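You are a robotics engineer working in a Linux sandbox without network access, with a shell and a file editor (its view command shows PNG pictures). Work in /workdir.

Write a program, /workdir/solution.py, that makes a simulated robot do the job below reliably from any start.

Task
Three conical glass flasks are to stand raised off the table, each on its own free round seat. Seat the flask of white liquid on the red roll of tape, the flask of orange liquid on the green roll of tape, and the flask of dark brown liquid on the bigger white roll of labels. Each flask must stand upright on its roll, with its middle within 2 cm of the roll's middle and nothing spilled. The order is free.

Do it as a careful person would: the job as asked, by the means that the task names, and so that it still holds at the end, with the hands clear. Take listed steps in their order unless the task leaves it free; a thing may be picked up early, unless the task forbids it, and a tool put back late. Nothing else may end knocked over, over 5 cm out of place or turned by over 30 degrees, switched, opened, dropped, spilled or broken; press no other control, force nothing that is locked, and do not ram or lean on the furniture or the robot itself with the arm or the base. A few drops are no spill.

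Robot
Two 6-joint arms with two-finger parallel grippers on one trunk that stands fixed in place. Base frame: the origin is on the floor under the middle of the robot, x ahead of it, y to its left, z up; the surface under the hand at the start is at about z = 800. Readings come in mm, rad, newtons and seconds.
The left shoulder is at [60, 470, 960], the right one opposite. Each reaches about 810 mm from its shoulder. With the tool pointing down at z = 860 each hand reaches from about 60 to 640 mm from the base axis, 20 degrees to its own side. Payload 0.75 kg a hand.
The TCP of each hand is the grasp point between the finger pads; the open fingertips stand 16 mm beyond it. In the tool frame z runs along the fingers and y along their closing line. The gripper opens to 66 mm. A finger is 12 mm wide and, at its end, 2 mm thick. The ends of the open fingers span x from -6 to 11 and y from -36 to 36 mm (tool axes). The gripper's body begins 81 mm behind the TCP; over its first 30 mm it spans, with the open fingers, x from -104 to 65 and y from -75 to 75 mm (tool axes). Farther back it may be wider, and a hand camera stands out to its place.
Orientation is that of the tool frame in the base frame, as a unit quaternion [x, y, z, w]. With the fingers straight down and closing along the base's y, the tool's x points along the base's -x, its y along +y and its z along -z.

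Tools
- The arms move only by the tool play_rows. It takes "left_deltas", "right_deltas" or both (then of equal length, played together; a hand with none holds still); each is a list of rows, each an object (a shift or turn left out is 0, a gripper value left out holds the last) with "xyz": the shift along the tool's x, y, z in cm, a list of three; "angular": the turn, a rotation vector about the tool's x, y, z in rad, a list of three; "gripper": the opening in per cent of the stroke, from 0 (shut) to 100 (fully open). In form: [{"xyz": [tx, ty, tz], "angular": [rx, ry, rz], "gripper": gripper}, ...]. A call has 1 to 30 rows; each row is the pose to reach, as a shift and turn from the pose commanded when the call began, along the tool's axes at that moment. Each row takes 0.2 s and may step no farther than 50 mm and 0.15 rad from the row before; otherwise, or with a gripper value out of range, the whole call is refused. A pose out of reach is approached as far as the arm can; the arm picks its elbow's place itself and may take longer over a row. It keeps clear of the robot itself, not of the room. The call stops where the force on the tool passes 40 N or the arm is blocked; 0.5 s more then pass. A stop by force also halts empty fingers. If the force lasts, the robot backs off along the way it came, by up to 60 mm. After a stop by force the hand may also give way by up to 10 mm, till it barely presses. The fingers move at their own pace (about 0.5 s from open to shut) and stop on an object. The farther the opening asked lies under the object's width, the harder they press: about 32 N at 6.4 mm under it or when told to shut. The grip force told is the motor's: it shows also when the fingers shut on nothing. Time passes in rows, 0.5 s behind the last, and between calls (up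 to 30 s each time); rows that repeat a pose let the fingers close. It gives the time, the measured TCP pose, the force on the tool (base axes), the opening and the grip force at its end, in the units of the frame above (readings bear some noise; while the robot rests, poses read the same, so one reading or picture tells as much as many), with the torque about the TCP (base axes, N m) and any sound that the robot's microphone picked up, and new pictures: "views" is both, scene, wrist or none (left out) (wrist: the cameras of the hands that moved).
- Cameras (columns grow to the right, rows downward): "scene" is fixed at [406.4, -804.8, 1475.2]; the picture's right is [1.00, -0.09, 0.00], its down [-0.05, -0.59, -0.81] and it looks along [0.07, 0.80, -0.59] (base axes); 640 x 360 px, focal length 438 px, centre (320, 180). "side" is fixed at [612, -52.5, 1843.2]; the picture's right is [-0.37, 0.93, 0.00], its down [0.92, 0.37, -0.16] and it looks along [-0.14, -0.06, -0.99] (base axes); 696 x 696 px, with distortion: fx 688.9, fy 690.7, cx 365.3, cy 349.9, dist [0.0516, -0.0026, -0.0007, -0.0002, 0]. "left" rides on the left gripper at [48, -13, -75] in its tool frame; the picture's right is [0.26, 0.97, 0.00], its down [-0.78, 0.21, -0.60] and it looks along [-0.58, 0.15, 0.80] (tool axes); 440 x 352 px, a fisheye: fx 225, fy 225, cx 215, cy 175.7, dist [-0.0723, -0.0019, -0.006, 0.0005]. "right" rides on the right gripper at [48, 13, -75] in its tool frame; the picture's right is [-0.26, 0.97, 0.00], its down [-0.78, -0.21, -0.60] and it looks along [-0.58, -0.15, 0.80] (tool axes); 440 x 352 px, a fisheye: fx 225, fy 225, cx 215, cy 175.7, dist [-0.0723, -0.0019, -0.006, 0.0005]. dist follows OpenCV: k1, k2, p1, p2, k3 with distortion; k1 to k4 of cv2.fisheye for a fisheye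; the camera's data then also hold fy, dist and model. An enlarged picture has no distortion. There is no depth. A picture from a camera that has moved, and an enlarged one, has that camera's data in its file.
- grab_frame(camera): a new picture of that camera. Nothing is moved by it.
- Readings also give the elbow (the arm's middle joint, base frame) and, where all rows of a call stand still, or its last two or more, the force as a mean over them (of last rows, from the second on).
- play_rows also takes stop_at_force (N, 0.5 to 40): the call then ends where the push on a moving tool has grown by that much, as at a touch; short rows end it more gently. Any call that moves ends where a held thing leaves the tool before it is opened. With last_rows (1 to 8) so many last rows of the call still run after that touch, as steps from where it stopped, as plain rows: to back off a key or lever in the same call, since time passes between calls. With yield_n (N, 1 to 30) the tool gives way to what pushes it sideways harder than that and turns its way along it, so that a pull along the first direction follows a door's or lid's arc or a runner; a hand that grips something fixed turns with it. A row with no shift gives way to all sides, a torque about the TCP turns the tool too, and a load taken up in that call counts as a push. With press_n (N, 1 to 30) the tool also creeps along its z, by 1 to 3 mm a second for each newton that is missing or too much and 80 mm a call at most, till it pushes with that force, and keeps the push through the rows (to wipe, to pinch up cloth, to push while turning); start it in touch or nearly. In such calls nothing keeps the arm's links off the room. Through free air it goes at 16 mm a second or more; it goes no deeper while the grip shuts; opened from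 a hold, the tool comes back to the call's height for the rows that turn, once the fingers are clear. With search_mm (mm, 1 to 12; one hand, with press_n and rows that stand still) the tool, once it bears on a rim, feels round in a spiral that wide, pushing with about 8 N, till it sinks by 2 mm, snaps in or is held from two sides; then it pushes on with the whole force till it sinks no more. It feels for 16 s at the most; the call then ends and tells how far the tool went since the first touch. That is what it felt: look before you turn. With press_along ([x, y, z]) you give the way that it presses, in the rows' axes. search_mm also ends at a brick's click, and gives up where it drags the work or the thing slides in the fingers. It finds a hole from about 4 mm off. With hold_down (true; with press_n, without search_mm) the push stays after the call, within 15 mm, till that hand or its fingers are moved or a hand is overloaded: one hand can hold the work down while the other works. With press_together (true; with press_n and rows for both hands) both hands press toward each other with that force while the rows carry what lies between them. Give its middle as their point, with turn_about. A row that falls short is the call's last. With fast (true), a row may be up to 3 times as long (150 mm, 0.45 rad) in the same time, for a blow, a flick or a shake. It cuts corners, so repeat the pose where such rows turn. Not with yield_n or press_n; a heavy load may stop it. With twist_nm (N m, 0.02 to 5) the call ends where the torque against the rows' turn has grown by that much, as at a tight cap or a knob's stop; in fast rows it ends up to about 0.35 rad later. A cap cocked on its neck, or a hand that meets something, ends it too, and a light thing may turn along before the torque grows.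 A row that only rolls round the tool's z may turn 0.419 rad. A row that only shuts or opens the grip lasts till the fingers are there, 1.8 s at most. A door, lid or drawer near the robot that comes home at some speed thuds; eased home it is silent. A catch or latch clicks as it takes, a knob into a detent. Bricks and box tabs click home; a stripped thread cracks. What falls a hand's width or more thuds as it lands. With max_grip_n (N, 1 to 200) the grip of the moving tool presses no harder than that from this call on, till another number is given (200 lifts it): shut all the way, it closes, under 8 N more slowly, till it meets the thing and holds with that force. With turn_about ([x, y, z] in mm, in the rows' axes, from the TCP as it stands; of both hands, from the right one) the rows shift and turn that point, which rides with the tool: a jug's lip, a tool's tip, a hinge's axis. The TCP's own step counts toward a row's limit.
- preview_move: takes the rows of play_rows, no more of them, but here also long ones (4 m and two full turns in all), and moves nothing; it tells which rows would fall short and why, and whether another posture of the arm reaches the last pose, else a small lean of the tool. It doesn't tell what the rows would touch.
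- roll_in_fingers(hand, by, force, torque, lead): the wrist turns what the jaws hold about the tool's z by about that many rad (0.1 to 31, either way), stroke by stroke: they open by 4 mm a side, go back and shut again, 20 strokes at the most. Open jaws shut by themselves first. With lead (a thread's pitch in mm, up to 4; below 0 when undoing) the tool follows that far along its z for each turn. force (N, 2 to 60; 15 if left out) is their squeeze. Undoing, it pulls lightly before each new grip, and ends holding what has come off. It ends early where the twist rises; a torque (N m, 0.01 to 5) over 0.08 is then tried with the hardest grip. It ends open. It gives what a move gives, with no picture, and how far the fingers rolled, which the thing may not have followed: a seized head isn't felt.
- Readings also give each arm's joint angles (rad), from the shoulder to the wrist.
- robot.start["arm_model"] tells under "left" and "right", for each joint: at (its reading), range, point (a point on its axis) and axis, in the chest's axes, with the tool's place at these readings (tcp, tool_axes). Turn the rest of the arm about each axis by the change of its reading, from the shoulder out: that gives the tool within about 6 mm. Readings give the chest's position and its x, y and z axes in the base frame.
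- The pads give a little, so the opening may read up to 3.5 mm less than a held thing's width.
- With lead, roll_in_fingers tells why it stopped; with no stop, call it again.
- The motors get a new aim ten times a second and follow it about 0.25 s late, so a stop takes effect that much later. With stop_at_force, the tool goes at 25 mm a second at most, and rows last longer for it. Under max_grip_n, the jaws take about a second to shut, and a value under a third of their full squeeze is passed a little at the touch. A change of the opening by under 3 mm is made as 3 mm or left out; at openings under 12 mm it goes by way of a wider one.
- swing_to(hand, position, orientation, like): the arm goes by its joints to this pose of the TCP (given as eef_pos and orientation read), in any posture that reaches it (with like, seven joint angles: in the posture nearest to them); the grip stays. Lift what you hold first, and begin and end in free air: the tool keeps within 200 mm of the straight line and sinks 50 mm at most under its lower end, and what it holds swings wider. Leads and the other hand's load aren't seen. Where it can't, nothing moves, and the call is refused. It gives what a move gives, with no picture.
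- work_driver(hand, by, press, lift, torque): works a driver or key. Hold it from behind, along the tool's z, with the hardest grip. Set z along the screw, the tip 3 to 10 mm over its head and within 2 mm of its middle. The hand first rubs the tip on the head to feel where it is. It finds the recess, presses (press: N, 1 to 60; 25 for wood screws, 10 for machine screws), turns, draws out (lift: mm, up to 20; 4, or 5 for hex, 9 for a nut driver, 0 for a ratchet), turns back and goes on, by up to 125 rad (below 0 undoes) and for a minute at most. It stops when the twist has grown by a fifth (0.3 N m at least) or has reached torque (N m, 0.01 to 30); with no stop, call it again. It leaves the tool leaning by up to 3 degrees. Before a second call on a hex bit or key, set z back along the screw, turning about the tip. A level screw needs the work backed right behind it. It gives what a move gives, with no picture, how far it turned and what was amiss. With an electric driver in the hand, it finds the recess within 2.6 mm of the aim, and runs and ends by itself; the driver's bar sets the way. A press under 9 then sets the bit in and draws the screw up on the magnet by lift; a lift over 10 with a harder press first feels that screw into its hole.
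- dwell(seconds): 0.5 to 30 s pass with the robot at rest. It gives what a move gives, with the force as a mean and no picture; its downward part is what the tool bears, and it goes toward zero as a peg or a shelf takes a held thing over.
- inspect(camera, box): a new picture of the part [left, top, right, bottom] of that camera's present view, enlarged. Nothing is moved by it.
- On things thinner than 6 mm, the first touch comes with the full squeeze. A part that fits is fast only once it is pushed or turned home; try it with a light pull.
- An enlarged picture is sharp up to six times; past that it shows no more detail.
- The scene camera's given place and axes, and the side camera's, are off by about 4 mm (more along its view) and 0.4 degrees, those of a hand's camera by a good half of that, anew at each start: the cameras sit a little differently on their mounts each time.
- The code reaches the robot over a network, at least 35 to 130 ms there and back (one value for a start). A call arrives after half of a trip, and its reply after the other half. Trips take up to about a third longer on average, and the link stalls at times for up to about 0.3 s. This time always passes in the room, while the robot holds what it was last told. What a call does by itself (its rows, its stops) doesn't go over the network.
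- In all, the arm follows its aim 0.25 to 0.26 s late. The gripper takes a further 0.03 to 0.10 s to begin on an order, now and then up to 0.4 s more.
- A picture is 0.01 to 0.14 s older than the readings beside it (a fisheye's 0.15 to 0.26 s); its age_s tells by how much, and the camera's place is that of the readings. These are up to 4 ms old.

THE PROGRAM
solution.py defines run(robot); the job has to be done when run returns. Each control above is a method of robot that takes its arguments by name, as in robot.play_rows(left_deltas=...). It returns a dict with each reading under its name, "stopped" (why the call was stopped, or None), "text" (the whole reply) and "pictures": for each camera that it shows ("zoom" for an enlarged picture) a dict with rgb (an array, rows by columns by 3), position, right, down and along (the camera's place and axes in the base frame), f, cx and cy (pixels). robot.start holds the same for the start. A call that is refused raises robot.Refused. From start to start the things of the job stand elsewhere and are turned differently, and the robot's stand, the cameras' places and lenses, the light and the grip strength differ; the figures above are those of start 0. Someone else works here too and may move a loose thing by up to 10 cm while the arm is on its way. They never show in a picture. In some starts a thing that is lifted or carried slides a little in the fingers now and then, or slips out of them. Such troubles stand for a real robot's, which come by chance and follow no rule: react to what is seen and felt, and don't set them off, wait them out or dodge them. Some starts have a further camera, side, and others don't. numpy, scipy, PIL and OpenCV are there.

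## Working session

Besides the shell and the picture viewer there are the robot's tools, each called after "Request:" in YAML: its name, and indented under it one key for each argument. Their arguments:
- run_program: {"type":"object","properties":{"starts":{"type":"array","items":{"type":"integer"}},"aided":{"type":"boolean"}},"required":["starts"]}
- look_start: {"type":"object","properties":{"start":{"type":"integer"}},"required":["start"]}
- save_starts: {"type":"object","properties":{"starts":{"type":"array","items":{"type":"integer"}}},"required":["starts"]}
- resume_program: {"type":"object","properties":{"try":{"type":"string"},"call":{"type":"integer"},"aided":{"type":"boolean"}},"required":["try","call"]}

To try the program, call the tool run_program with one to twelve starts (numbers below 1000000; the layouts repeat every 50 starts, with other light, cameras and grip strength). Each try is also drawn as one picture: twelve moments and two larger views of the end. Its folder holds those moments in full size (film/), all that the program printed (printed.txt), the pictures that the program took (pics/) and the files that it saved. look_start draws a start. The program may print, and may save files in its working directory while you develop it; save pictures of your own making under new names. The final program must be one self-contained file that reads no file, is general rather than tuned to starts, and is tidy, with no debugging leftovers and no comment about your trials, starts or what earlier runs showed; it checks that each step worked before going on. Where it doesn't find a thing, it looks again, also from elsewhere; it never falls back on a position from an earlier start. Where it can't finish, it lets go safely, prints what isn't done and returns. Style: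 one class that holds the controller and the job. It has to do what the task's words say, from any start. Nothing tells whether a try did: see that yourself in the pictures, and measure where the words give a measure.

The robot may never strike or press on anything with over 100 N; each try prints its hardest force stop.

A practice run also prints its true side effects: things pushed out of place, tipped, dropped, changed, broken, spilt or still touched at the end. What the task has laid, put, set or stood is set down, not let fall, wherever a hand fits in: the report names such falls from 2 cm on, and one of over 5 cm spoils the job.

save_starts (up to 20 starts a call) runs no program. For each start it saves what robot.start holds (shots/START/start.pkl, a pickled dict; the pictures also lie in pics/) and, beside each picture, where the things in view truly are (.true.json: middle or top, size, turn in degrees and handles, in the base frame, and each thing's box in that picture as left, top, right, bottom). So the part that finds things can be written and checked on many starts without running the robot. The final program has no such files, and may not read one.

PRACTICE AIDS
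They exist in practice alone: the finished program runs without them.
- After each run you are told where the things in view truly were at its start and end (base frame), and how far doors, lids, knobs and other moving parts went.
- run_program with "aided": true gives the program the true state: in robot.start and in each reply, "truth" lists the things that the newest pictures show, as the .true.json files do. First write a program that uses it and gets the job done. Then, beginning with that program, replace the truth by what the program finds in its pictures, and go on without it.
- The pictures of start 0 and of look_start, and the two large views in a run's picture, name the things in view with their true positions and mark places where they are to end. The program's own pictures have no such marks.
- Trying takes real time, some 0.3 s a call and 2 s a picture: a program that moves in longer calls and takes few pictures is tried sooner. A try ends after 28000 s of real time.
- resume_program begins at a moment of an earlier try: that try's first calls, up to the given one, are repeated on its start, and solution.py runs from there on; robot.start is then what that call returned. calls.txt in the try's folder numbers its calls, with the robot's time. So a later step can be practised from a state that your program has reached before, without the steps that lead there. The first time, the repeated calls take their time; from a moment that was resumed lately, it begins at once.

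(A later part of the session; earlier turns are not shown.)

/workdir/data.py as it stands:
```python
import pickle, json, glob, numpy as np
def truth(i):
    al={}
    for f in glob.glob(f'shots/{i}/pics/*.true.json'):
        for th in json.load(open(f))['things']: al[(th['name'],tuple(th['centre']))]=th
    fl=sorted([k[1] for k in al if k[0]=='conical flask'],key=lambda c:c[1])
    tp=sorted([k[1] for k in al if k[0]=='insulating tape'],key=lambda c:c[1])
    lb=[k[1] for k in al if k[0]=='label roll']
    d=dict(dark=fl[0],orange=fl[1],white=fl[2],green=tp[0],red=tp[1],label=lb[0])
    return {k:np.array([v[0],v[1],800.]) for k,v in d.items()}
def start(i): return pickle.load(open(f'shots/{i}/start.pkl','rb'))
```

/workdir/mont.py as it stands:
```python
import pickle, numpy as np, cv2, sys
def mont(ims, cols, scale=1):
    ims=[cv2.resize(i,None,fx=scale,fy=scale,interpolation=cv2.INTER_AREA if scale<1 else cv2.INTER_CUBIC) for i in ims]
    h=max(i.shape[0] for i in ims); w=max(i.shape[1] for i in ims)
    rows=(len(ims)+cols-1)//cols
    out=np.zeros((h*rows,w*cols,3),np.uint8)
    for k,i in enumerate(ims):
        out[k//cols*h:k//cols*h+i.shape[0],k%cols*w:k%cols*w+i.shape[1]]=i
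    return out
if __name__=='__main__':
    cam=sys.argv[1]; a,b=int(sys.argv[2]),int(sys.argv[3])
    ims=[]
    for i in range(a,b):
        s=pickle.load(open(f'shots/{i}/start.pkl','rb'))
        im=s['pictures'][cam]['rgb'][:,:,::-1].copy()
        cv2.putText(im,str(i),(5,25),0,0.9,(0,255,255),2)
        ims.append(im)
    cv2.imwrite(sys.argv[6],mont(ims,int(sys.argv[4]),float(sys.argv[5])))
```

View /workdir/tmp/a.png

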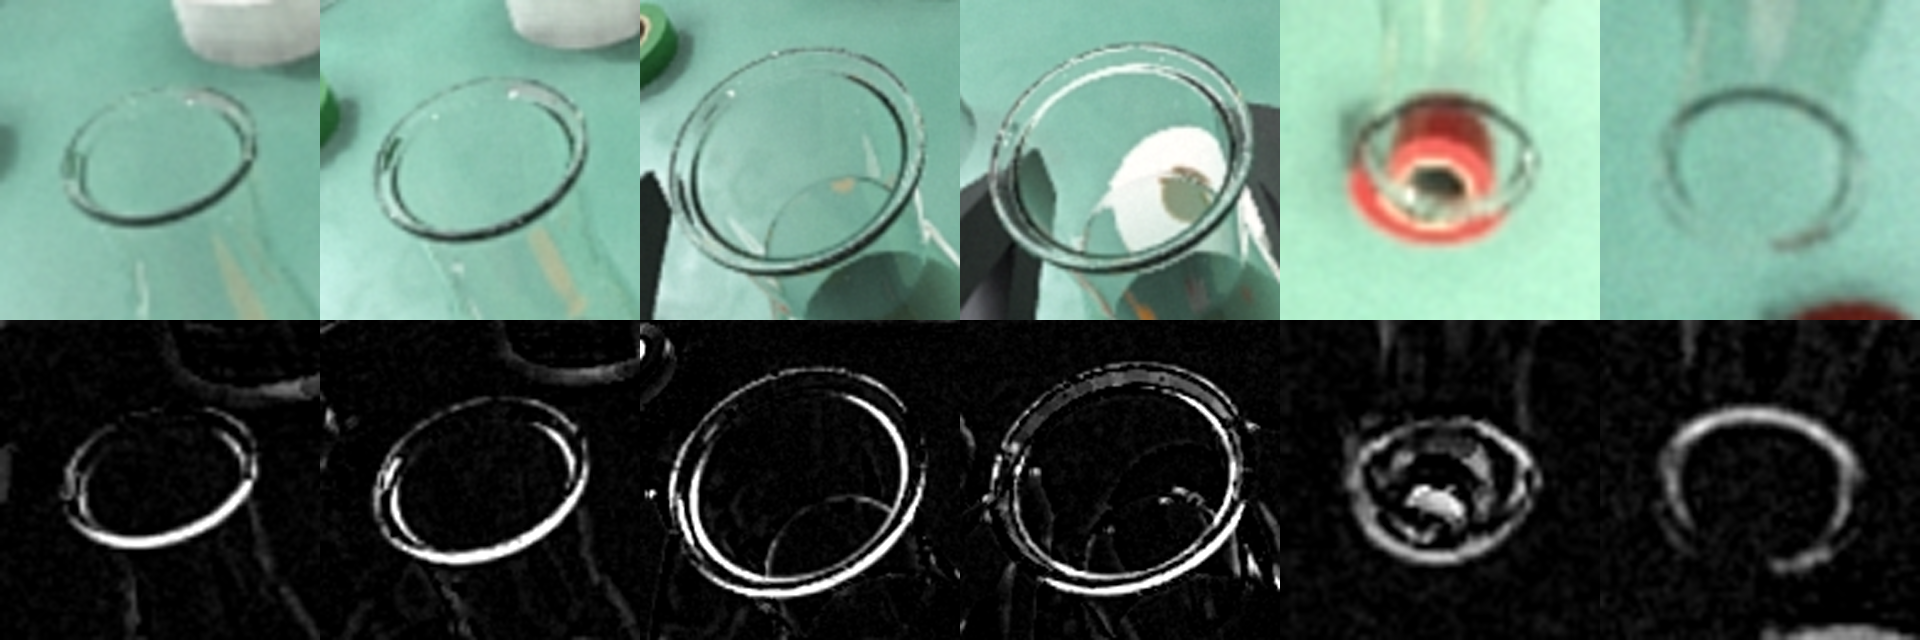

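```bash
mkdir -p /workdir/src; cd /workdir; cat > src/a_head.py <<'E'
"""Seat three conical flasks on their rolls.

Each flask is taken by the neck from the side, with the hand camera on top. The fixed
cameras map the table, and the hand camera ties the soft arm to that map.
Lengths are in mm, angles in rad, and a thing's place is the middle of its foot.
"""
import itertools

import cv2
import numpy as np
from scipy.optimize import least_squares
from scipy.spatial.transform import Rotation

SEAT_OF = {"white": "red", "orange": "green", "dark": "label"}
TITLE = {"white": "flask of white liquid", "orange": "flask of orange liquid",
         "dark": "flask of dark brown liquid", "red": "red tape", "green": "green tape",
         "label": "label roll"}
OUTWARD = {"left": 1.0, "right": -1.0}
UP = np.array([0.0, 0.0, 1.0])
TABLE_Z = 800.0

# Bodies as stacks of cylinders: radius, bottom, top.
FLASK_BODY = [(42, 0, 25), (38, 25, 50), (32, 50, 75), (26, 75, 100), (20, 100, 145)]
BODY = {"white": FLASK_BODY, "orange": FLASK_BODY, "dark": FLASK_BODY,
        "red": [(31, 0, 19)], "green": [(31, 0, 19)], "label": [(40, 0, 40)]}
HEIGHT = {name: body[-1][2] for name, body in BODY.items()}

# The open hand as balls in the tool frame: x, y, z, radius.
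HAND_BALLS = np.array(
    [(2, side * y, z, r) for side in (1, -1)
     for y, z, r in ((35, 8, 9), (40, -20, 13), (48, -52, 20))]
    + [(0, y, -98, 28) for y in (-52, -26, 0, 26, 52)]
    + [(50, 0, -82, 24), (-50, 0, -102, 28), (-80, 0, -102, 33),
       (0, 0, -145, 38), (0, 0, -200, 40)], float)
FOREARM_RADIUS = 35.0

GRIP_HEIGHT = 128.0
STANDOFF = 100.0
TRANSIT_Z = 1100.0
CARRY_LIFT = 28.0
PITCHES = np.radians([30, 38, 20, 10])
E
cat > src/b_geom.py <<'E'


# ---------------------------------------------------------------- geometry

def unit(vector):
    return vector / np.linalg.norm(vector, axis=-1, keepdims=True)


def turn(rotvec):
    return Rotation.from_rotvec(rotvec).as_matrix()


def turn_between(start, end):
    """The rotation vector, in base axes, that takes one orientation to another."""
    return Rotation.from_matrix(end @ start.T).as_rotvec()


def apart(a, b):
    """Distance as seen from above."""
    return float(np.hypot(a[0] - b[0], a[1] - b[1]))


def grip_axes(heading, pitch):
    """Tool axes with the fingers pitched down, closing level, and the camera on top."""
    ahead = np.array([np.cos(heading), np.sin(heading), 0.0])
    z = ahead * np.cos(pitch) - UP * np.sin(pitch)
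    x = ahead * np.sin(pitch) + UP * np.cos(pitch)
    return np.column_stack([x, np.cross(z, x), z])


def between(poses, step, angle_step):
    """Places and axes that fill a chain of poses in steps no longer than those given."""
    places, axes = [poses[0][0][None]], [poses[0][1][None]]
    for (p0, r0), (p1, r1) in zip(poses, poses[1:]):
        swing = turn_between(r0, r1)
        count = max(np.linalg.norm(p1 - p0) / step, np.linalg.norm(swing) / angle_step, 1)
        share = np.linspace(0, 1, int(np.ceil(count)) + 1)[1:, None]
        places.append(p0 + share * (p1 - p0))
        axes.append(turn(share * swing) @ r0)
    return np.concatenate(places), np.concatenate(axes)


def read_arm(model, chest):
    """Link lengths and joint conventions out of the robot's own arm model."""
    point, axis, at = np.array(model["point"]), np.array(model["axis"]), model["at"]
    upper, fore = point[3] - point[1], point[5] - point[3]
    return {"shoulder": point[1] + chest,
            "upper": np.linalg.norm(upper),
            "fore": np.linalg.norm(fore),
            "hand": np.linalg.norm(model["tcp"] - point[5]),
            "crank": np.arctan2(np.cross(UP, upper) @ axis[1], upper[2]) - at[1],
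            "sense": np.sign(axis[0][2]),
            "range": np.array(model["range"])}


def arm_postures(arm, places, axes):
    """Joint angles, elbows, wrists and the spare reach for tool poses, with the elbow up."""
    wrist = places - arm["hand"] * axes[:, :, 2]
    reach = wrist - arm["shoulder"]
    waist = np.arctan2(reach[:, 1], reach[:, 0])
    span = np.linalg.norm(reach, axis=1)
    lean = np.arccos(reach[:, 2] / span)
    a, b = arm["upper"], arm["fore"]
    upper = lean - np.arccos(np.clip((a * a + span ** 2 - b * b) / (2 * a * span), -1, 1))
    fore = lean + np.arccos(np.clip((b * b + span ** 2 - a * a) / (2 * b * span), -1, 1))
    elbow = arm["shoulder"] + a * np.column_stack(
        [np.sin(upper) * np.cos(waist), np.sin(upper) * np.sin(waist), np.cos(upper)])
    m = Rotation.from_euler("ZY", np.column_stack([waist, fore])).inv().as_matrix() @ axes
    shoulder = upper - arm["crank"]
    joints = np.column_stack([
        arm["sense"] * waist, shoulder, np.zeros(len(span)), fore - shoulder,
        arm["sense"] * np.arctan2(m[:, 1, 2], m[:, 0, 2]),
        np.arccos(np.clip(m[:, 2, 2], -1, 1)),
        arm["sense"] * np.arctan2(m[:, 2, 1], -m[:, 2, 0])])
    return joints, elbow, wrist, a + b - span


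def cylinders(places):
    """All bodies as rows of x, y, radius, bottom, top."""
    return np.array([(p[0], p[1], radius, p[2] + bottom, p[2] + top)
                     for name, p in places.items() for radius, bottom, top in BODY[name]]
                    ).reshape(-1, 5)


def least_gap(points, solids, radius=0.0, height=0.0, pad=0.0):
    """The least gap between upright cylinders on the points, grown by pad, and the solids."""
    if not len(solids):
        return np.inf
    x, y, z = (points[..., i, None] for i in range(3))
    across = np.hypot(x - solids[:, 0], y - solids[:, 1]) - solids[:, 2] - radius
    upright = np.maximum(z - solids[:, 4], solids[:, 3] - z - height)
    gap = np.where((across > 0) & (upright > 0),
                   np.hypot(across, upright), np.maximum(across, upright))
    return float((gap.min(-1) - pad).min())


def path_room(arm, poses, solids, hang=None):
    """The least room along a path of the hand and a flask that hangs from it; -inf if the
    arm can't follow the path with its wrist well bent and its joints off their ends."""
    places, axes = between(poses, 20.0, 0.1)
    joints, elbow, wrist, spare = arm_postures(arm, places, axes)
    margin = np.minimum(joints - arm["range"][:, 0], arm["range"][:, 1] - joints)
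    if (spare.min() < 6 or joints[:, 5].min() < 0.26 or np.delete(margin, 2, 1).min() < 0.2
            or np.abs(np.diff(joints, axis=0)).max(initial=0) > 0.7):
        return -np.inf
    balls = places[:, None] + HAND_BALLS[:, :3] @ axes.transpose(0, 2, 1)
    forearm = wrist[:, None] + np.linspace(0.15, 0.75, 4)[:, None] * (elbow - wrist)[:, None]
    room = min(least_gap(balls, solids, pad=HAND_BALLS[:, 3]),
               least_gap(forearm, solids, pad=FOREARM_RADIUS))
    if hang is not None:
        for radius, bottom, top in FLASK_BODY:
            room = min(room, least_gap(places + (bottom - hang) * UP, solids, radius, top - bottom))
    return room
E
cat > test_plan0.py <<'E'
exec(open('src/a_head.py').read()+open('src/b_geom.py').read())
from data import *
import time
np.set_printoptions(precision=2,suppress=True,linewidth=200)
s=start(2); arms={h:read_arm(s['arm_model'][h],np.array(s['chest position'])) for h in OUTWARD}
print(arms)
for h in arms:
    print(arm_postures(arms[h],np.array([s[h+'_eef_pos']]),Rotation.from_quat([s[h+'_orientation']]).as_matrix())[0], s[h+'_joint angles'])
print(np.degrees(arm_postures(arms['right'],np.array([[420,0,928.]]),grip_axes(np.radians(10),np.radians(30))[None])[0]))
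for i in range(50):
    T=truth(i); out=[]
    best=None
    for order in itertools.permutations(SEAT_OF):
        P=dict(T); sc=[]
        for f in order:
            seat=SEAT_OF[f]; sol=cylinders({k:v for k,v in P.items() if k!=f}); b=(-np.inf,)
            for h in arms:
                r=[]
                for tgt,up in((P[f],0),(P[seat]+UP*HEIGHT[seat],30)):
                    g=tgt+UP*GRIP_HEIGHT; a=np.arctan2(*(g-arms[h]['shoulder'])[1::-1]); c=[]
                    for d in range(10,80,10):
                        R=grip_axes(a+OUTWARD[h]*np.radians(d),np.radians(30))
                        c.append((min(40,path_room(arms[h],[(g+UP*up,R),(g,R),(g-R[:,2]*(100 if not up else 50)+UP*up,R)],sol)),d))
                    r.append(max(c))
                b=max(b,(min(r[0][0],r[1][0]),h,r[0][1],r[1][1]))
            sc.append((f,round(b[0]) if np.isfinite(b[0]) else -999,*b[1:])); P[f]=P[seat]+UP*HEIGHT[seat]
        key=(min(x[1] for x in sc),sum(x[1] for x in sc))
        if best is None or key>best[0]: best=(key,sc)
    print(i,best[0][0],end=' | ')
E
time python3 test_plan0.py
```

```text
{'left': {'shoulder': array([ 60. , 470.1, 959.9]), 'upper': np.float64(305.8638095623606), 'fore': np.float64(299.96983181646783), 'hand': np.float64(199.71915281214268), 'crank': np.float64(0.19607604319396568), 'sense': np.float64(-1.0), 'range': array([[-3.05,  3.05],
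       [-1.82,  1.22],
       [ 0.  ,  0.  ],
       [ 0.03,  3.11],
       [-3.05,  3.05],
       [-1.83,  2.2 ],
       [-3.05,  3.05]])}, 'right': {'shoulder': array([  60. , -469.9,  959.9]), 'upper': np.float64(305.8771158488323), 'fore': np.float64(299.96209760568087), 'hand': np.float64(199.81213676851561), 'crank': np.float64(0.195866606930961), 'sense': np.float64(1.0), 'range': array([[-3.05,  3.05],
       [-1.82,  1.22],
       [ 0.  ,  0.  ],
       [ 0.03,  3.11],
       [-3.05,  3.05],
       [-1.83,  2.2 ],
       [-3.05,  3.05]])}}
[[0.89 0.19 0.   1.4  0.   1.56 0.89]] [0.887, 0.194, 0.0, 1.401, 0.002, 1.56, 0.885]
[[ 0.72  0.19  0.    1.41 -0.    1.56  0.72]] [0.724, 0.19, 0.0, 1.403, -0.002, 1.559, 0.724]
[[ 66.68  34.11   0.    85.25 -74.36  48.72 -75.74]]
0 40 | 1 40 | 2 40 | 3 40 | 4 40 | 5 40 | 6 40 | 7 40 | 8 40 | 9 40 | 10 40 | 11 40 | 12 40 | 13 40 | 14 40 | 15 40 | 16 37 | 17 40 | 18 40 | 19 40 | 20 40 | 21 40 | 22 40 | 23 40 | 24 40 | 25 40 | 26 40 | 27 40 | 28 40 | 29 40 | 30 40 | 31 40 | 32 40 | 33 40 | 34 40 | 35 40 | 36 40 | 37 40 | 38 40 | 39 40 | 40 40 | 41 40 | 42 40 | 43 40 | 44 40 | 45 40 | 46 40 | 47 40 | 48 40 | 49 40 | 
real	0m9.408s
user	0m9.260s
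sys	0m0.160s
```

```bash
cd /workdir; cat > src/aided.py <<'E'


import pickle
np.set_printoptions(precision=1, suppress=True, linewidth=220)
class FlaskSeater:
    def __init__(self, robot):
        self.robot = robot
        self.reading = robot.start
        chest = np.array(robot.start["chest position"])
        self.arms = {hand: read_arm(robot.start["arm_model"][hand], chest) for hand in OUTWARD}
        self.aim = {hand: self.read_pose(hand) for hand in OUTWARD}
        self.goal = dict(self.aim)
        self.places = {}
        self.log = []
        self.moves = []

    def read_pose(self, hand):
        return (np.array(self.reading[hand + "_eef_pos"]),
                Rotation.from_quat(self.reading[hand + "_orientation"]).as_matrix())

    def swing(self, hand, place, axes):
        like = arm_postures(self.arms[hand], place[None], axes[None])[0][0]
        self.reading = self.robot.swing_to(hand=hand, position=place.tolist(), like=like.tolist(),
                                           orientation=Rotation.from_matrix(axes).as_quat().tolist())
        self.aim[hand] = self.goal[hand] = (place, axes)

    def play(self, hand, places, axes, **row_extra):
        for first in range(0, len(places), 30):
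            p0, r0 = self.aim[hand]
            part = list(zip(places[first:first + 30], axes[first:first + 30]))
            rows = [{"xyz": (r0.T @ (p - p0) / 10).tolist(),
                     "angular": (r0.T @ turn_between(r0, r)).tolist(), **row_extra} for p, r in part]
            self.reading = self.robot.play_rows(**{hand + "_deltas": rows})
            self.aim[hand] = part[-1]
            self.moves.append((hand, self.aim[hand], self.reading))
            extra = [k for k in self.reading if k not in self.robot.start and k not in ('pictures', 'truth') and 'allow a turn' not in k]
            if self.reading["stopped"] or extra:
                print('   STOP', self.reading['clock'], self.reading["stopped"], [(k, self.reading[k]) for k in extra])
                self.aim[hand] = self.goal[hand] = self.read_pose(hand)
                return False
        return True

    def glide(self, hand, poses, step=20.0):
        (ap, ar), (gp, gr) = self.aim[hand], self.goal[hand]
        places, axes = between([(gp, gr)] + poses, step, 0.08)
        self.goal[hand] = poses[-1]
        return self.play(hand, places[1:] + ap - gp, ar @ gr.T @ axes[1:])

    def settle(self, hand, tol=2.0, tag=''):
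        errs = []
        for _ in range(6):
            (gp, gr), (p, r), (ap, ar) = self.goal[hand], self.read_pose(hand), self.aim[hand]
            miss, twist = gp - p, turn_between(r, gr)
            errs.append(miss.round(1).tolist())
            if np.linalg.norm(miss) < tol and np.linalg.norm(twist) < 0.02:
                break
            places, axes = between([(ap, ar), (ap + miss, turn(twist) @ ar)], 10.0, 0.05)
            self.play(hand, places[1:], axes[1:])
        print('  settle', tag, errs, np.degrees(twist), 'off', self.aim[hand][0] - gp)

    def grip(self, hand, opening):
        p, r = self.aim[hand]
        self.play(hand, [p] * 2, [r] * 2, gripper=opening)
        return self.reading[hand + "_gripper_width"]

    def park_pose(self, hand):
        side = OUTWARD[hand]
        shoulder = self.arms[hand]["shoulder"]
        return np.array([shoulder[0] + 260, shoulder[1] + side * 90, TRANSIT_Z]), grip_axes(side * 0.6, PITCHES[0])

    def look(self, hand, tag, cams=None):
        reps = {c: self.robot.grab_frame(camera=c) for c in (cams or [hand])}
        for c, rep in reps.items():
            for t in rep['truth']:
                foot = np.array([*t['centre'][:2], t['foot_top_z'][0]]) if 'foot_top_z' in t else None
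                names = {'conical flask': list(SEAT_OF), 'insulating tape': ['red', 'green'], 'label roll': ['label']}.get(t['name'])
                if not names: continue
                ref = dict(self.places)
                if self.held: ref[self.held] = self.read_pose(hand)[0] - UP * 128
                n = min(names, key=lambda n: apart(ref[n], foot))
                if n != self.held and apart(self.places[n], foot) > 5: print('   MOVED', tag, n, self.places[n], foot, 't', self.reading['clock'], 'tcp', self.read_pose(hand)[0])
                self.places[n] = foot; self.tilt[n] = t['tilt']
        self.log.append(dict(tag=tag, hand=hand, held=self.held, flask=self.current, reading={k: v for k, v in self.reading.items() if k not in ('pictures', 'truth')},
                             pictures={c: rep['pictures'][c] for c, rep in reps.items()}, places=dict(self.places), tilt=dict(self.tilt), truth={c: rep['truth'] for c, rep in reps.items()}))

    def best_grips(self, hand, pitch, foot, solids, rise, back):
        arm, grip = self.arms[hand], foot + GRIP_HEIGHT * UP
        bearing = np.arctan2(*(grip - arm["shoulder"])[1::-1])
        found = []
        for offset in np.radians(np.arange(12, 80, 6)):
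            axes = grip_axes(bearing + OUTWARD[hand] * offset, pitch)
            away = grip - back * axes[:, 2] + rise * UP
            room = path_room(arm, [(grip + rise * UP, axes), (grip, axes), (away, axes)], solids)
            found.append((min(room, 35.0) - 6 * abs(offset - 0.6), axes))
        return max(found, key=lambda f: f[0])

    def best_carry(self, hand, start, end, solids):
        arm = self.arms[hand]
        (p0, r0), (p1, r1) = start, end
        middle = turn(turn_between(r0, r1) / 2) @ r0
        across = np.cross(unit((p1 - p0) * [1, 1, 0] + 1e-6), UP)
        found = []
        for level in {p1[2] + CARRY_LIFT, TABLE_Z + HEIGHT["label"] + GRIP_HEIGHT + CARRY_LIFT}:
            a, b = np.append(p0[:2], level), np.append(p1[:2], level)
            for share, bulge in [(0.5, 0)] + list(itertools.product((0.25, 0.5, 0.75), (-120, -80, -40, 40, 80, 120))):
                path = [(a, r0), (a + share * (b - a) + bulge * across, middle), (b, r1)]
                room = path_room(arm, path, solids, GRIP_HEIGHT)
                found.append((min(room, 25.0) - 0.04 * abs(bulge) - 0.1 * (level - p1[2] - CARRY_LIFT), path))
        return max(found, key=lambda f: f[0])

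    def plan_flask(self, flask, places):
        seat = SEAT_OF[flask]
        solids = cylinders({k: v for k, v in places.items() if k != flask})
        top = places[seat] + HEIGHT[seat] * UP
        plans = []
        for hand in OUTWARD:
            pitch = PITCHES[0]
            s0, r0 = self.best_grips(hand, pitch, places[flask], solids, 0, STANDOFF)
            s1, r1 = self.best_grips(hand, pitch, top, solids, CARRY_LIFT, 50)
            if min(s0, s1) == -np.inf: continue
            s2, path = self.best_carry(hand, (places[flask] + GRIP_HEIGHT * UP, r0), (top + GRIP_HEIGHT * UP, r1), solids)
            plans.append((min(s0, s1, s2) + 0.1 * (s0 + s1 + s2), hand, r0, r1, path))
        return max(plans, key=lambda p: p[0], default=(-999,))

    def plan(self, todo):
        best = []
        cache = {}
        for order in itertools.permutations(todo):
            places, plans = dict(self.places), []
            for i, flask in enumerate(order):
                key = (flask, frozenset(order[:i]))
                if key not in cache: cache[key] = self.plan_flask(flask, places)
                plans.append(cache[key])
                places[flask] = places[SEAT_OF[flask]] + HEIGHT[SEAT_OF[flask]] * UP
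            scores = [p[0] for p in plans]
            best.append((min(scores) + 0.1 * sum(scores), order[0], plans[0]))
        return max(best, key=lambda b: b[0])[1:]

    def run(self):
        self.held = self.current = None; self.tilt = {}
        th = self.robot.start['truth']
        get = lambda n: sorted([np.array([*t['centre'][:2], 800.]) for t in th if t['name'] == n], key=lambda c: c[1])
        self.places = dict(zip(['dark', 'orange', 'white', 'green', 'red', 'label'], get('conical flask') + get('insulating tape') + get('label roll')))
        for hand in OUTWARD:
            place, axes = self.park_pose(hand)
            self.swing(hand, place + [0, -OUTWARD[hand] * 90, 30], self.read_pose(hand)[1])
            self.swing(hand, place, axes)
        fixed = ['scene', 'side']
        self.look('left', 'survey', fixed + ['left', 'right'])
        todo = list(SEAT_OF)
        while todo:
            flask, (score, hand, r0, r1, path) = self.plan(todo)
            todo.remove(flask); self.current = flask; seat = SEAT_OF[flask]
            print(flask, hand, round(score), 'head', np.degrees([np.arctan2(r[1, 2], r[0, 2]) for r in (r0, r1)]), [p for p, r in path], 't', self.reading['clock'])
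            at = lambda d: (self.places[flask] + GRIP_HEIGHT * UP - d * r0[:, 2], r0)
            self.glide(hand, [(np.append(at(100)[0][:2], TRANSIT_Z), r0)], 40)
            self.look(hand, 'high')
            self.glide(hand, [at(100)]); self.settle(hand, 4, 'd100')
            self.look(hand, 'd100', [hand, 'scene'])
            self.glide(hand, [at(45)]); self.settle(hand, 2, 'd45')
            self.look(hand, 'd45')
            self.glide(hand, [at(0)], 10); self.settle(hand, 2, 'd0')
            self.look(hand, 'd0')
            w = self.grip(hand, 0); self.held = flask
            print('  width', w, self.reading[hand + '_grip_force'])
            top = lambda: self.places[seat] + (HEIGHT[seat] + GRIP_HEIGHT) * UP
            solids = cylinders({k: v for k, v in self.places.items() if k != flask})
            s, path = self.best_carry(hand, at(0), (top(), r1), solids)
            self.glide(hand, path[:1], 10); self.settle(hand, 4, 'lift')
            self.look(hand, 'lift', [hand, 'scene'])
            print('  held', self.places[flask] - self.read_pose(hand)[0], self.tilt[flask])
            P, R = between(path, 15, 0.08); k = max(1, int(np.sum(np.linalg.norm(P - P[-1], axis=1) > 100)))
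            self.glide(hand, list(zip(P[1:k + 1], R[1:k + 1])))
            self.look(hand, 'short', [hand] + fixed)
            self.glide(hand, [(top() + CARRY_LIFT * UP, r1)], 15); self.settle(hand, 3, 'over')
            self.look(hand, 'over', [hand] + fixed)
            print('  held', self.places[flask] - self.read_pose(hand)[0], self.tilt[flask], 'w', self.reading[hand + '_gripper_width'])
            self.glide(hand, [(top() + 8 * UP, r1)], 8); self.settle(hand, 2, 'low')
            zs = [self.read_pose(hand)[0][2]]
            for k in range(12):
                self.glide(hand, [(self.goal[hand][0] - 4 * UP, r1)]); zs.append(self.read_pose(hand)[0][2])
                if len(zs) > 3 and zs[-3] - zs[-1] < 1.5: break
            print('  down', np.array(zs) - top()[2])
            self.grip(hand, 100); self.held = None
            self.goal[hand] = self.read_pose(hand)
            self.glide(hand, [(top() - 50 * r1[:, 2] + 40 * UP, r1), (top() - 90 * r1[:, 2] + 40 * UP, r1)], 12)
            self.places[flask] = top() - GRIP_HEIGHT * UP
            self.look(hand, 'back', [hand])
            print('  result', self.places[flask] - self.places[seat], self.tilt[flask])
            self.glide(hand, [(np.append(self.goal[hand][0][:2], TRANSIT_Z + 10), r1), self.park_pose(hand)], 40)
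            self.look(hand, 'parked', fixed)


def run(robot):
    s = FlaskSeater(robot)
    try:
        s.run()
    finally:
        pickle.dump((s.log, s.moves), open('log.pkl', 'wb'))
E
cat src/a_head.py src/b_geom.py src/aided.py > solution.py
```

```text
(no output)
```

Request:
run_program:
  starts: [0,5]
  aided: true

```text
start 0: the program ran to its end; ended at 137 s after 141 calls; force stops 0; side effects: none; picture: runs/006_start0/film.png
truly, at the start (base frame, mm): conical flask middle [420.0, 50.0, 872.0], turned 180.0 degrees; insulating tape middle [670.0, 151.0, 809.0], turned 8.0 degrees; conical flask middle [420.0, -100.0, 872.0], turned 180.0 degrees; insulating tape middle [662.0, -98.0, 809.0], turned -16.0 degrees; conical flask middle [420.0, -250.0, 872.0], turned 180.0 degrees; label roll middle [668.0, -319.0, 820.0], turned 169.0 degrees
truly, at the end (base frame, mm): conical flask middle [408.0, 82.0, 872.0], turned 170.0 degrees; insulating tape middle [670.0, 151.0, 809.0], turned 8.0 degrees; conical flask middle [667.0, -103.0, 891.0], turned 166.0 degrees; insulating tape middle [662.0, -98.0, 809.0], turned -16.0 degrees; conical flask middle [675.0, -332.0, 912.0], turned 159.0 degrees; label roll middle [668.0, -319.0, 820.0], turned 169.0 degrees; pliers middle [550.0, -528.0, 808.0], turned -5.0 degrees; cross screwdriver middle [550.0, -600.0, 815.0], turned -170.0 degrees; sponge middle [450.0, 790.0, 816.0]; tongs middle [646.0, 615.0, 815.0], turned -175.0 degrees
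.6]
  settle d100 [[0.9, 3.2, -16.3], [-0.4, 0.5, 0.9]] [ 0.1  0.3 -0.1] off [  0.9   3.2 -16.3]
   MOVED d100 dark [ 420. -250.  800.] [411.  28. 800.] t 96.0 tcp [ 334.1 -243.6  977.1]
   MOVED d100 dark [411.  28. 800.] [ 420. -250.  800.] t 96.0 tcp [ 334.1 -243.6  977.1]
   MOVED d100 dark [ 420. -250.  800.] [411.  28. 800.] t 96.0 tcp [ 334.1 -243.6  977.1]
   MOVED d100 dark [411.  28. 800.] [ 420. -250.  800.] t 96.0 tcp [ 334.1 -243.6  977.1]
  settle d45 [[1.7, 2.7, 4.6], [-0.3, -0.6, 2.0], [-0.8, -1.5, 1.2], [-0.5, -2.1, 1.8], [-0.4, -2.0, 0.3], [-0.6, -1.2, -0.4]] [-0.4  0.1 -0. ] off [ 0.3 -0.3 -6.4]
   MOVED d45 dark [ 420. -250.  800.] [411.  28. 800.] t 101.4 tcp [ 381.8 -245.7  950.9]
   MOVED d45 dark [411.  28. 800.] [ 420. -250.  800.] t 101.4 tcp [ 381.8 -245.7  950.9]
  settle d0 [[1.9, 3.3, -6.7], [-1.0, 0.3, -0.2]] [-0.2  0.1 -0.2] off [  2.2   3.  -13.1]
   MOVED d0 dark [ 420. -250.  800.] [411.  28. 800.] t 104.0 tcp [ 421.  -250.3  928.2]
   MOVED d0 orange [ 667. -103.  819.] [ 427. -258.  800.] t 104.0 tcp [ 421.  -250.3  928.2]
   STOP 105.8 None [('left_mean force', [1.54, -0.39, -0.18]), ('right_mean force', [-7.99, -8.31, 1.51])]
  width 34.3 31.1
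  settle lift [[-2.2, 1.5, 2.9]] [ 0.5 -0.1 -0. ] off [0. 0. 0.]
   MOVED lift white [670. 151. 819.] [ 667. -103.  819.] t 112.3 tcp [413.2  26.5 993.1]
  held [   5.8  -10.5 -131.1] 2
   MOVED short white [ 667. -103.  819.] [408.  82. 800.] t 117.9 tcp [ 614.  -248.7  975.4]
  settle over [[2.6, -0.1, 6.0], [-1.4, -1.0, 0.3]] [-0.1 -0.1  0.2] off [ 2.6 -0.1  6. ]
  held [   2.6  -14.  -129.7] 2 w 34.1
  settle low [[-2.8, -1.4, -5.1], [-0.3, -1.0, 2.0], [-0.3, -0.9, 2.2], [0.3, 0.4, 3.4], [0.6, 1.1, 3.7], [0.1, 1.3, 2.5]] [ 0.1 -0.1  0.4] off [ 0.2 -0.6 14.7]
  down [4.8 5.5 6.9 5.5]
   STOP 130.7 None [('left_mean force', [0.77, -0.23, -0.06]), ('right_mean force', [7.08, 3.94, 3.39])]
   MOVED back dark [ 668. -319.  840.] [ 667. -103.  819.] t 133.5 tcp [ 598.5 -287.1 1041.5]
   MOVED back dark [ 667. -103.  819.] [ 675. -332.  840.] t 133.5 tcp [ 598.5 -287.1 1041.5]
  result [  7. -13.  40.] 0
   MOVED parked dark [ 675. -332.  840.] [ 667. -103.  819.] t 136.8 tcp [ 319.9 -560.  1101.6]
   MOVED parked dark [ 667. -103.  819.] [ 675. -332.  840.] t 136.8 tcp [ 319.9 -560.  1101.6]
   MOVED parked dark [ 675. -332.  840.] [ 667. -103.  819.] t 136.8 tcp [ 319.9 -560.  1101.6]
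   MOVED parked dark [ 667. -103.  819.] [ 675. -332.  840.] t 136.8 tcp [ 319.9 -560.  1101.6]

start 5: the program ran to its end; ended at 116 s after 123 calls; force stops 0; side effects: none; picture: runs/006_start5/film.png
truly, at the start (base frame, mm): conical flask middle [420.0, 200.0, 872.0], turned 180.0 degrees; insulating tape middle [520.0, 122.0, 809.0], turned 39.0 degrees; conical flask middle [420.0, 50.0, 872.0], turned 180.0 degrees; insulating tape middle [568.0, 33.0, 809.0], turned -179.0 degrees; conical flask middle [420.0, -100.0, 872.0], turned 180.0 degrees; label roll middle [524.0, -74.0, 820.0], turned 101.0 degrees
truly, at the end (base frame, mm): conical flask middle [524.0, 132.0, 891.0], turned 175.0 degrees; insulating tape middle [523.0, 121.0, 809.0], turned 38.0 degrees; conical flask middle [570.0, 41.0, 891.0], turned -171.0 degrees; insulating tape middle [568.0, 32.0, 809.0], turned -179.0 degrees; conical flask middle [523.0, -67.0, 912.0], turned -172.0 degrees; label roll middle [524.0, -74.0, 820.0], turned 101.0 degrees; cross screwdriver middle [550.0, -450.0, 815.0], turned -170.0 degrees; pliers middle [550.0, -378.0, 808.0], turned -5.0 degrees
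8 -0.1 -0.7]
  down [8.  4.3 2.2 2.3 2.2]
   STOP 35.7 None [('left_mean force', [1.46, -3.32, 5.32]), ('right_mean force', [3.94, 0.17, 0.36])]
   MOVED back orange [568.  33. 819.] [570.  41. 819.] t 38.5 tcp [ 493.7   37.1 1007.3]
  result [ 2.  9. 19.] 0
white left 21 head [-0.9 -7.1] [array([420., 200., 996.]), array([470., 161., 996.]), array([520., 122., 996.])] t 42.5
  settle d100 [[1.0, 1.0, -2.6]] [ 0.6 -0.1 -0.4] off [-0.  0.  0.]
  settle d45 [[4.2, -2.0, 1.3], [-0.3, 0.2, 1.0]] [-0.   0.1 -0.1] off [ 4.2 -2.   1.3]
  settle d0 [[-0.8, -0.2, 0.9]] [-0.  -0.1 -0.1] off [ 4.2 -2.   1.3]
   STOP 53.3 None [('left_mean force', [-6.58, 7.15, 3.54]), ('right_mean force', [2.69, 0.06, -0.12])]
  width 31.3 26.8
  settle lift [[1.5, 0.1, 18.0], [0.1, 1.2, 1.0]] [-0.2 -0.3  0.2] off [ 1.5  0.1 18. ]
  held [  -2.9   12.2 -129. ] 2
  settle over [[1.0, -1.2, -15.6], [-1.6, 1.7, -2.1], [-0.5, 1.1, 0.7]] [ 0.  -0.2  0.2] off [0.9 0.6 0.3]
  held [  -1.5   13.1 -130.3] 2 w 31.3
  settle low [[-1.4, 0.8, -2.2], [-0.6, -0.6, 0.4]] [ 0.1  0.3 -0.1] off [-0.5  1.4 -1.9]
  down [ 7.6  4.4 -0.3 -0.1 -0.1]
   STOP 69.3 None [('left_mean force', [-0.71, 0.04, 4.88]), ('right_mean force', [1.87, 0.36, -0.1])]
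   MOVED back white [520. 122. 819.] [524. 132. 819.] t 72.1 tcp [ 446.   127.9 1015.1]
  result [ 1. 11. 19.] 0
dark left 34 head [-21.7 -13.5] [array([ 420., -100.,  996.]), array([472., -87., 996.]), array([524., -74., 996.])] t 76.0
  settle d100 [[-0.9, -0.3, -1.2]] [-0.2  0.2 -0.4] off [-0.  0.  0.]
  settle d45 [[2.8, -2.5, 6.8], [-0.5, 0.7, 2.8], [-1.1, 1.5, 1.0], [-1.2, 0.8, 2.1], [-0.6, 0.1, 3.9], [0.1, -1.0, 5.3]] [-0.6 -0.5 -0. ] off [-0.5 -0.3 21.9]
  settle d0 [[3.0, -1.5, -16.8], [-0.4, 0.8, 0.9]] [ 0.1 -0.2  0.2] off [ 2.5 -1.8  5.1]
   STOP 92.9 None [('left_mean force', [-6.8, 15.59, 2.3]), ('right_mean force', [2.97, -1.92, 1.4])]
  width 30.6 26.9
  settle lift [[-0.5, -1.0, 36.8], [-1.2, 1.5, 0.5]] [-0.2  0.2 -0.3] off [-0.5 -1.  36.8]
  held [   1.8   11.5 -125.5] 3
  settle over [[0.0, 1.3, -33.3], [-1.5, -0.9, 7.6], [0.3, 0.1, 8.3], [0.6, 0.6, 0.7]] [-0.3 -0.1  0.3] off [-1.7 -0.5 19.4]
  held [  -1.4   10.6 -129.3] 2 w 30.6
  settle low [[0.2, 1.6, 0.5]] [-0.1 -0.3  0.1] off [-1.7 -0.5 19.4]
  down [ 7.5 -0.1 -0.2 -0.2]
   STOP 108.5 None [('left_mean force', [5.95, -11.2, -0.55]), ('right_mean force', [1.44, -0.56, 0.03])]
   MOVED back dark [524. -74. 840.] [523. -67. 840.] t 111.4 tcp [ 450.   -56.3 1044.9]
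  result [-1.  7. 40.] 0
```

```bash
cd /workdir; grep -v "mean force" runs/006_start0/printed.txt | head -32 | cut -c1-230; python3 - <<'E'
import pickle,cv2
from mont import mont
L,M=pickle.load(open('runs/006_start0/log.pkl','rb'))
ims=[]
for l in L:
    if l['flask']=='white' and l['hand'] in l['pictures']:
        im=l['pictures'][l['hand']]['rgb'][:,:,::-1].copy(); cv2.putText(im,l['tag'],(3,14),0,0.5,(0,255,255),1); ims.append(im)
cv2.imwrite('tmp/a.png',mont(ims,4,.9))
E
```

```text
white left 34 head [-13.4   8.4] [array([420.,  50., 975.]), array([545. , 100.5, 975. ]), array([670., 151., 975.])] t 8.5
  settle d100 [[0.4, -0.9, 0.7]] [-0.2 -0.3 -0.3] off [0. 0. 0.]
  settle d45 [[3.0, -3.3, 7.2], [0.3, 1.0, 1.6]] [ 0.1  0.  -0.1] off [ 3.  -3.3  7.2]
  settle d0 [[-0.2, -0.9, 1.4]] [-0.   0.  -0.3] off [ 3.  -3.3  7.2]
  width 34.6 32.0
   STOP 23.6 stopped in row 3 (left hand): the held thing left the tool; the commanded pose is now the measured one [('stopped in row 3 (left hand)', 'the held thing left the tool; the commanded pose is now the measured one')]
  settle lift [[1.7, -0.1, 24.0], [0.0, 0.0, 0.0]] [0. 0. 0.] off [0. 0. 0.]
  held [ -14.3  -16.7 -183.1] 0
   STOP 25.0 stopped in row 1 (left hand): the held thing left the tool; the commanded pose is now the measured one [('stopped in row 1 (left hand)', 'the held thing left the tool; the commanded pose is now the measured one')]
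  settle over [[2.8, 2.8, -1.9], [-0.5, 0.1, -0.1]] [ 0.2 -0.2 -0.4] off [ 2.8  2.8 -1.9]
   MOVED over orange [ 420. -100.  800.] [411.  28. 800.] t 30.2 tcp [670.5 150.9 975.1]
   MOVED over orange [411.  28. 800.] [ 420. -100.  800.] t 30.2 tcp [670.5 150.9 975.1]
   MOVED over orange [ 420. -100.  800.] [411.  28. 800.] t 30.2 tcp [670.5 150.9 975.1]
   MOVED over orange [411.  28. 800.] [ 420. -100.  800.] t 30.2 tcp [670.5 150.9 975.1]
   MOVED over orange [ 420. -100.  800.] [411.  28. 800.] t 30.2 tcp [670.5 150.9 975.1]
   MOVED over orange [411.  28. 800.] [ 420. -100.  800.] t 30.2 tcp [670.5 150.9 975.1]
  held [-259.5 -122.9 -175.1] 0 w 0.0
  settle low [[-2.8, -1.8, -5.9], [-1.9, -2.1, -0.2], [-0.5, 0.0, 0.9]] [-0.1  0.   0. ] off [-1.9 -1.1 -8. ]
  down [  7.1   3.4  -1.1  -3.6  -7.5 -11.3 -16.  -22.1 -24.5 -28.  -32.5 -35.9 -42.3]
   MOVED back orange [ 420. -100.  800.] [411.  28. 800.] t 48.0 tcp [ 594.2  136.2 1009.2]
   MOVED back orange [411.  28. 800.] [ 420. -100.  800.] t 48.0 tcp [ 594.2  136.2 1009.2]
  result [ 0.  0. 19.] 0
   MOVED parked orange [ 420. -100.  800.] [411.  28. 800.] t 51.6 tcp [ 325.1  561.1 1098.6]
   MOVED parked orange [411.  28. 800.] [ 420. -100.  800.] t 51.6 tcp [ 325.1  561.1 1098.6]
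   MOVED parked orange [ 420. -100.  800.] [411.  28. 800.] t 51.6 tcp [ 325.1  561.1 1098.6]
   MOVED parked orange [411.  28. 800.] [ 420. -100.  800.] t 51.6 tcp [ 325.1  561.1 1098.6]
orange right 34 head [ 9.8 -4.3] [array([ 420., -100.,  975.]), array([541., -99., 975.]), array([662., -98., 975.])] t 51.6
   MOVED high orange [ 420. -100.  800.] [411.  28. 800.] t 54.9 tcp [ 336.2 -120.2 1094.4]
   MOVED high orange [411.  28. 800.] [ 420. -100.  800.] t 54.9 tcp [ 336.2 -120.2 1094.4]
  settle d100 [[-2.1, -0.4, -0.8]] [-0.4 -0.6  0.7] off [0. 0. 0.]
   MOVED d100 orange [ 420. -100.  800.] [411.  28. 800.] t 57.0 tcp [ 336.8 -114.3  978.8]
   MOVED d100 orange [411.  28. 800.] [ 420. -100.  800.] t 57.0 tcp [ 336.8 -114.3  978.8]
```

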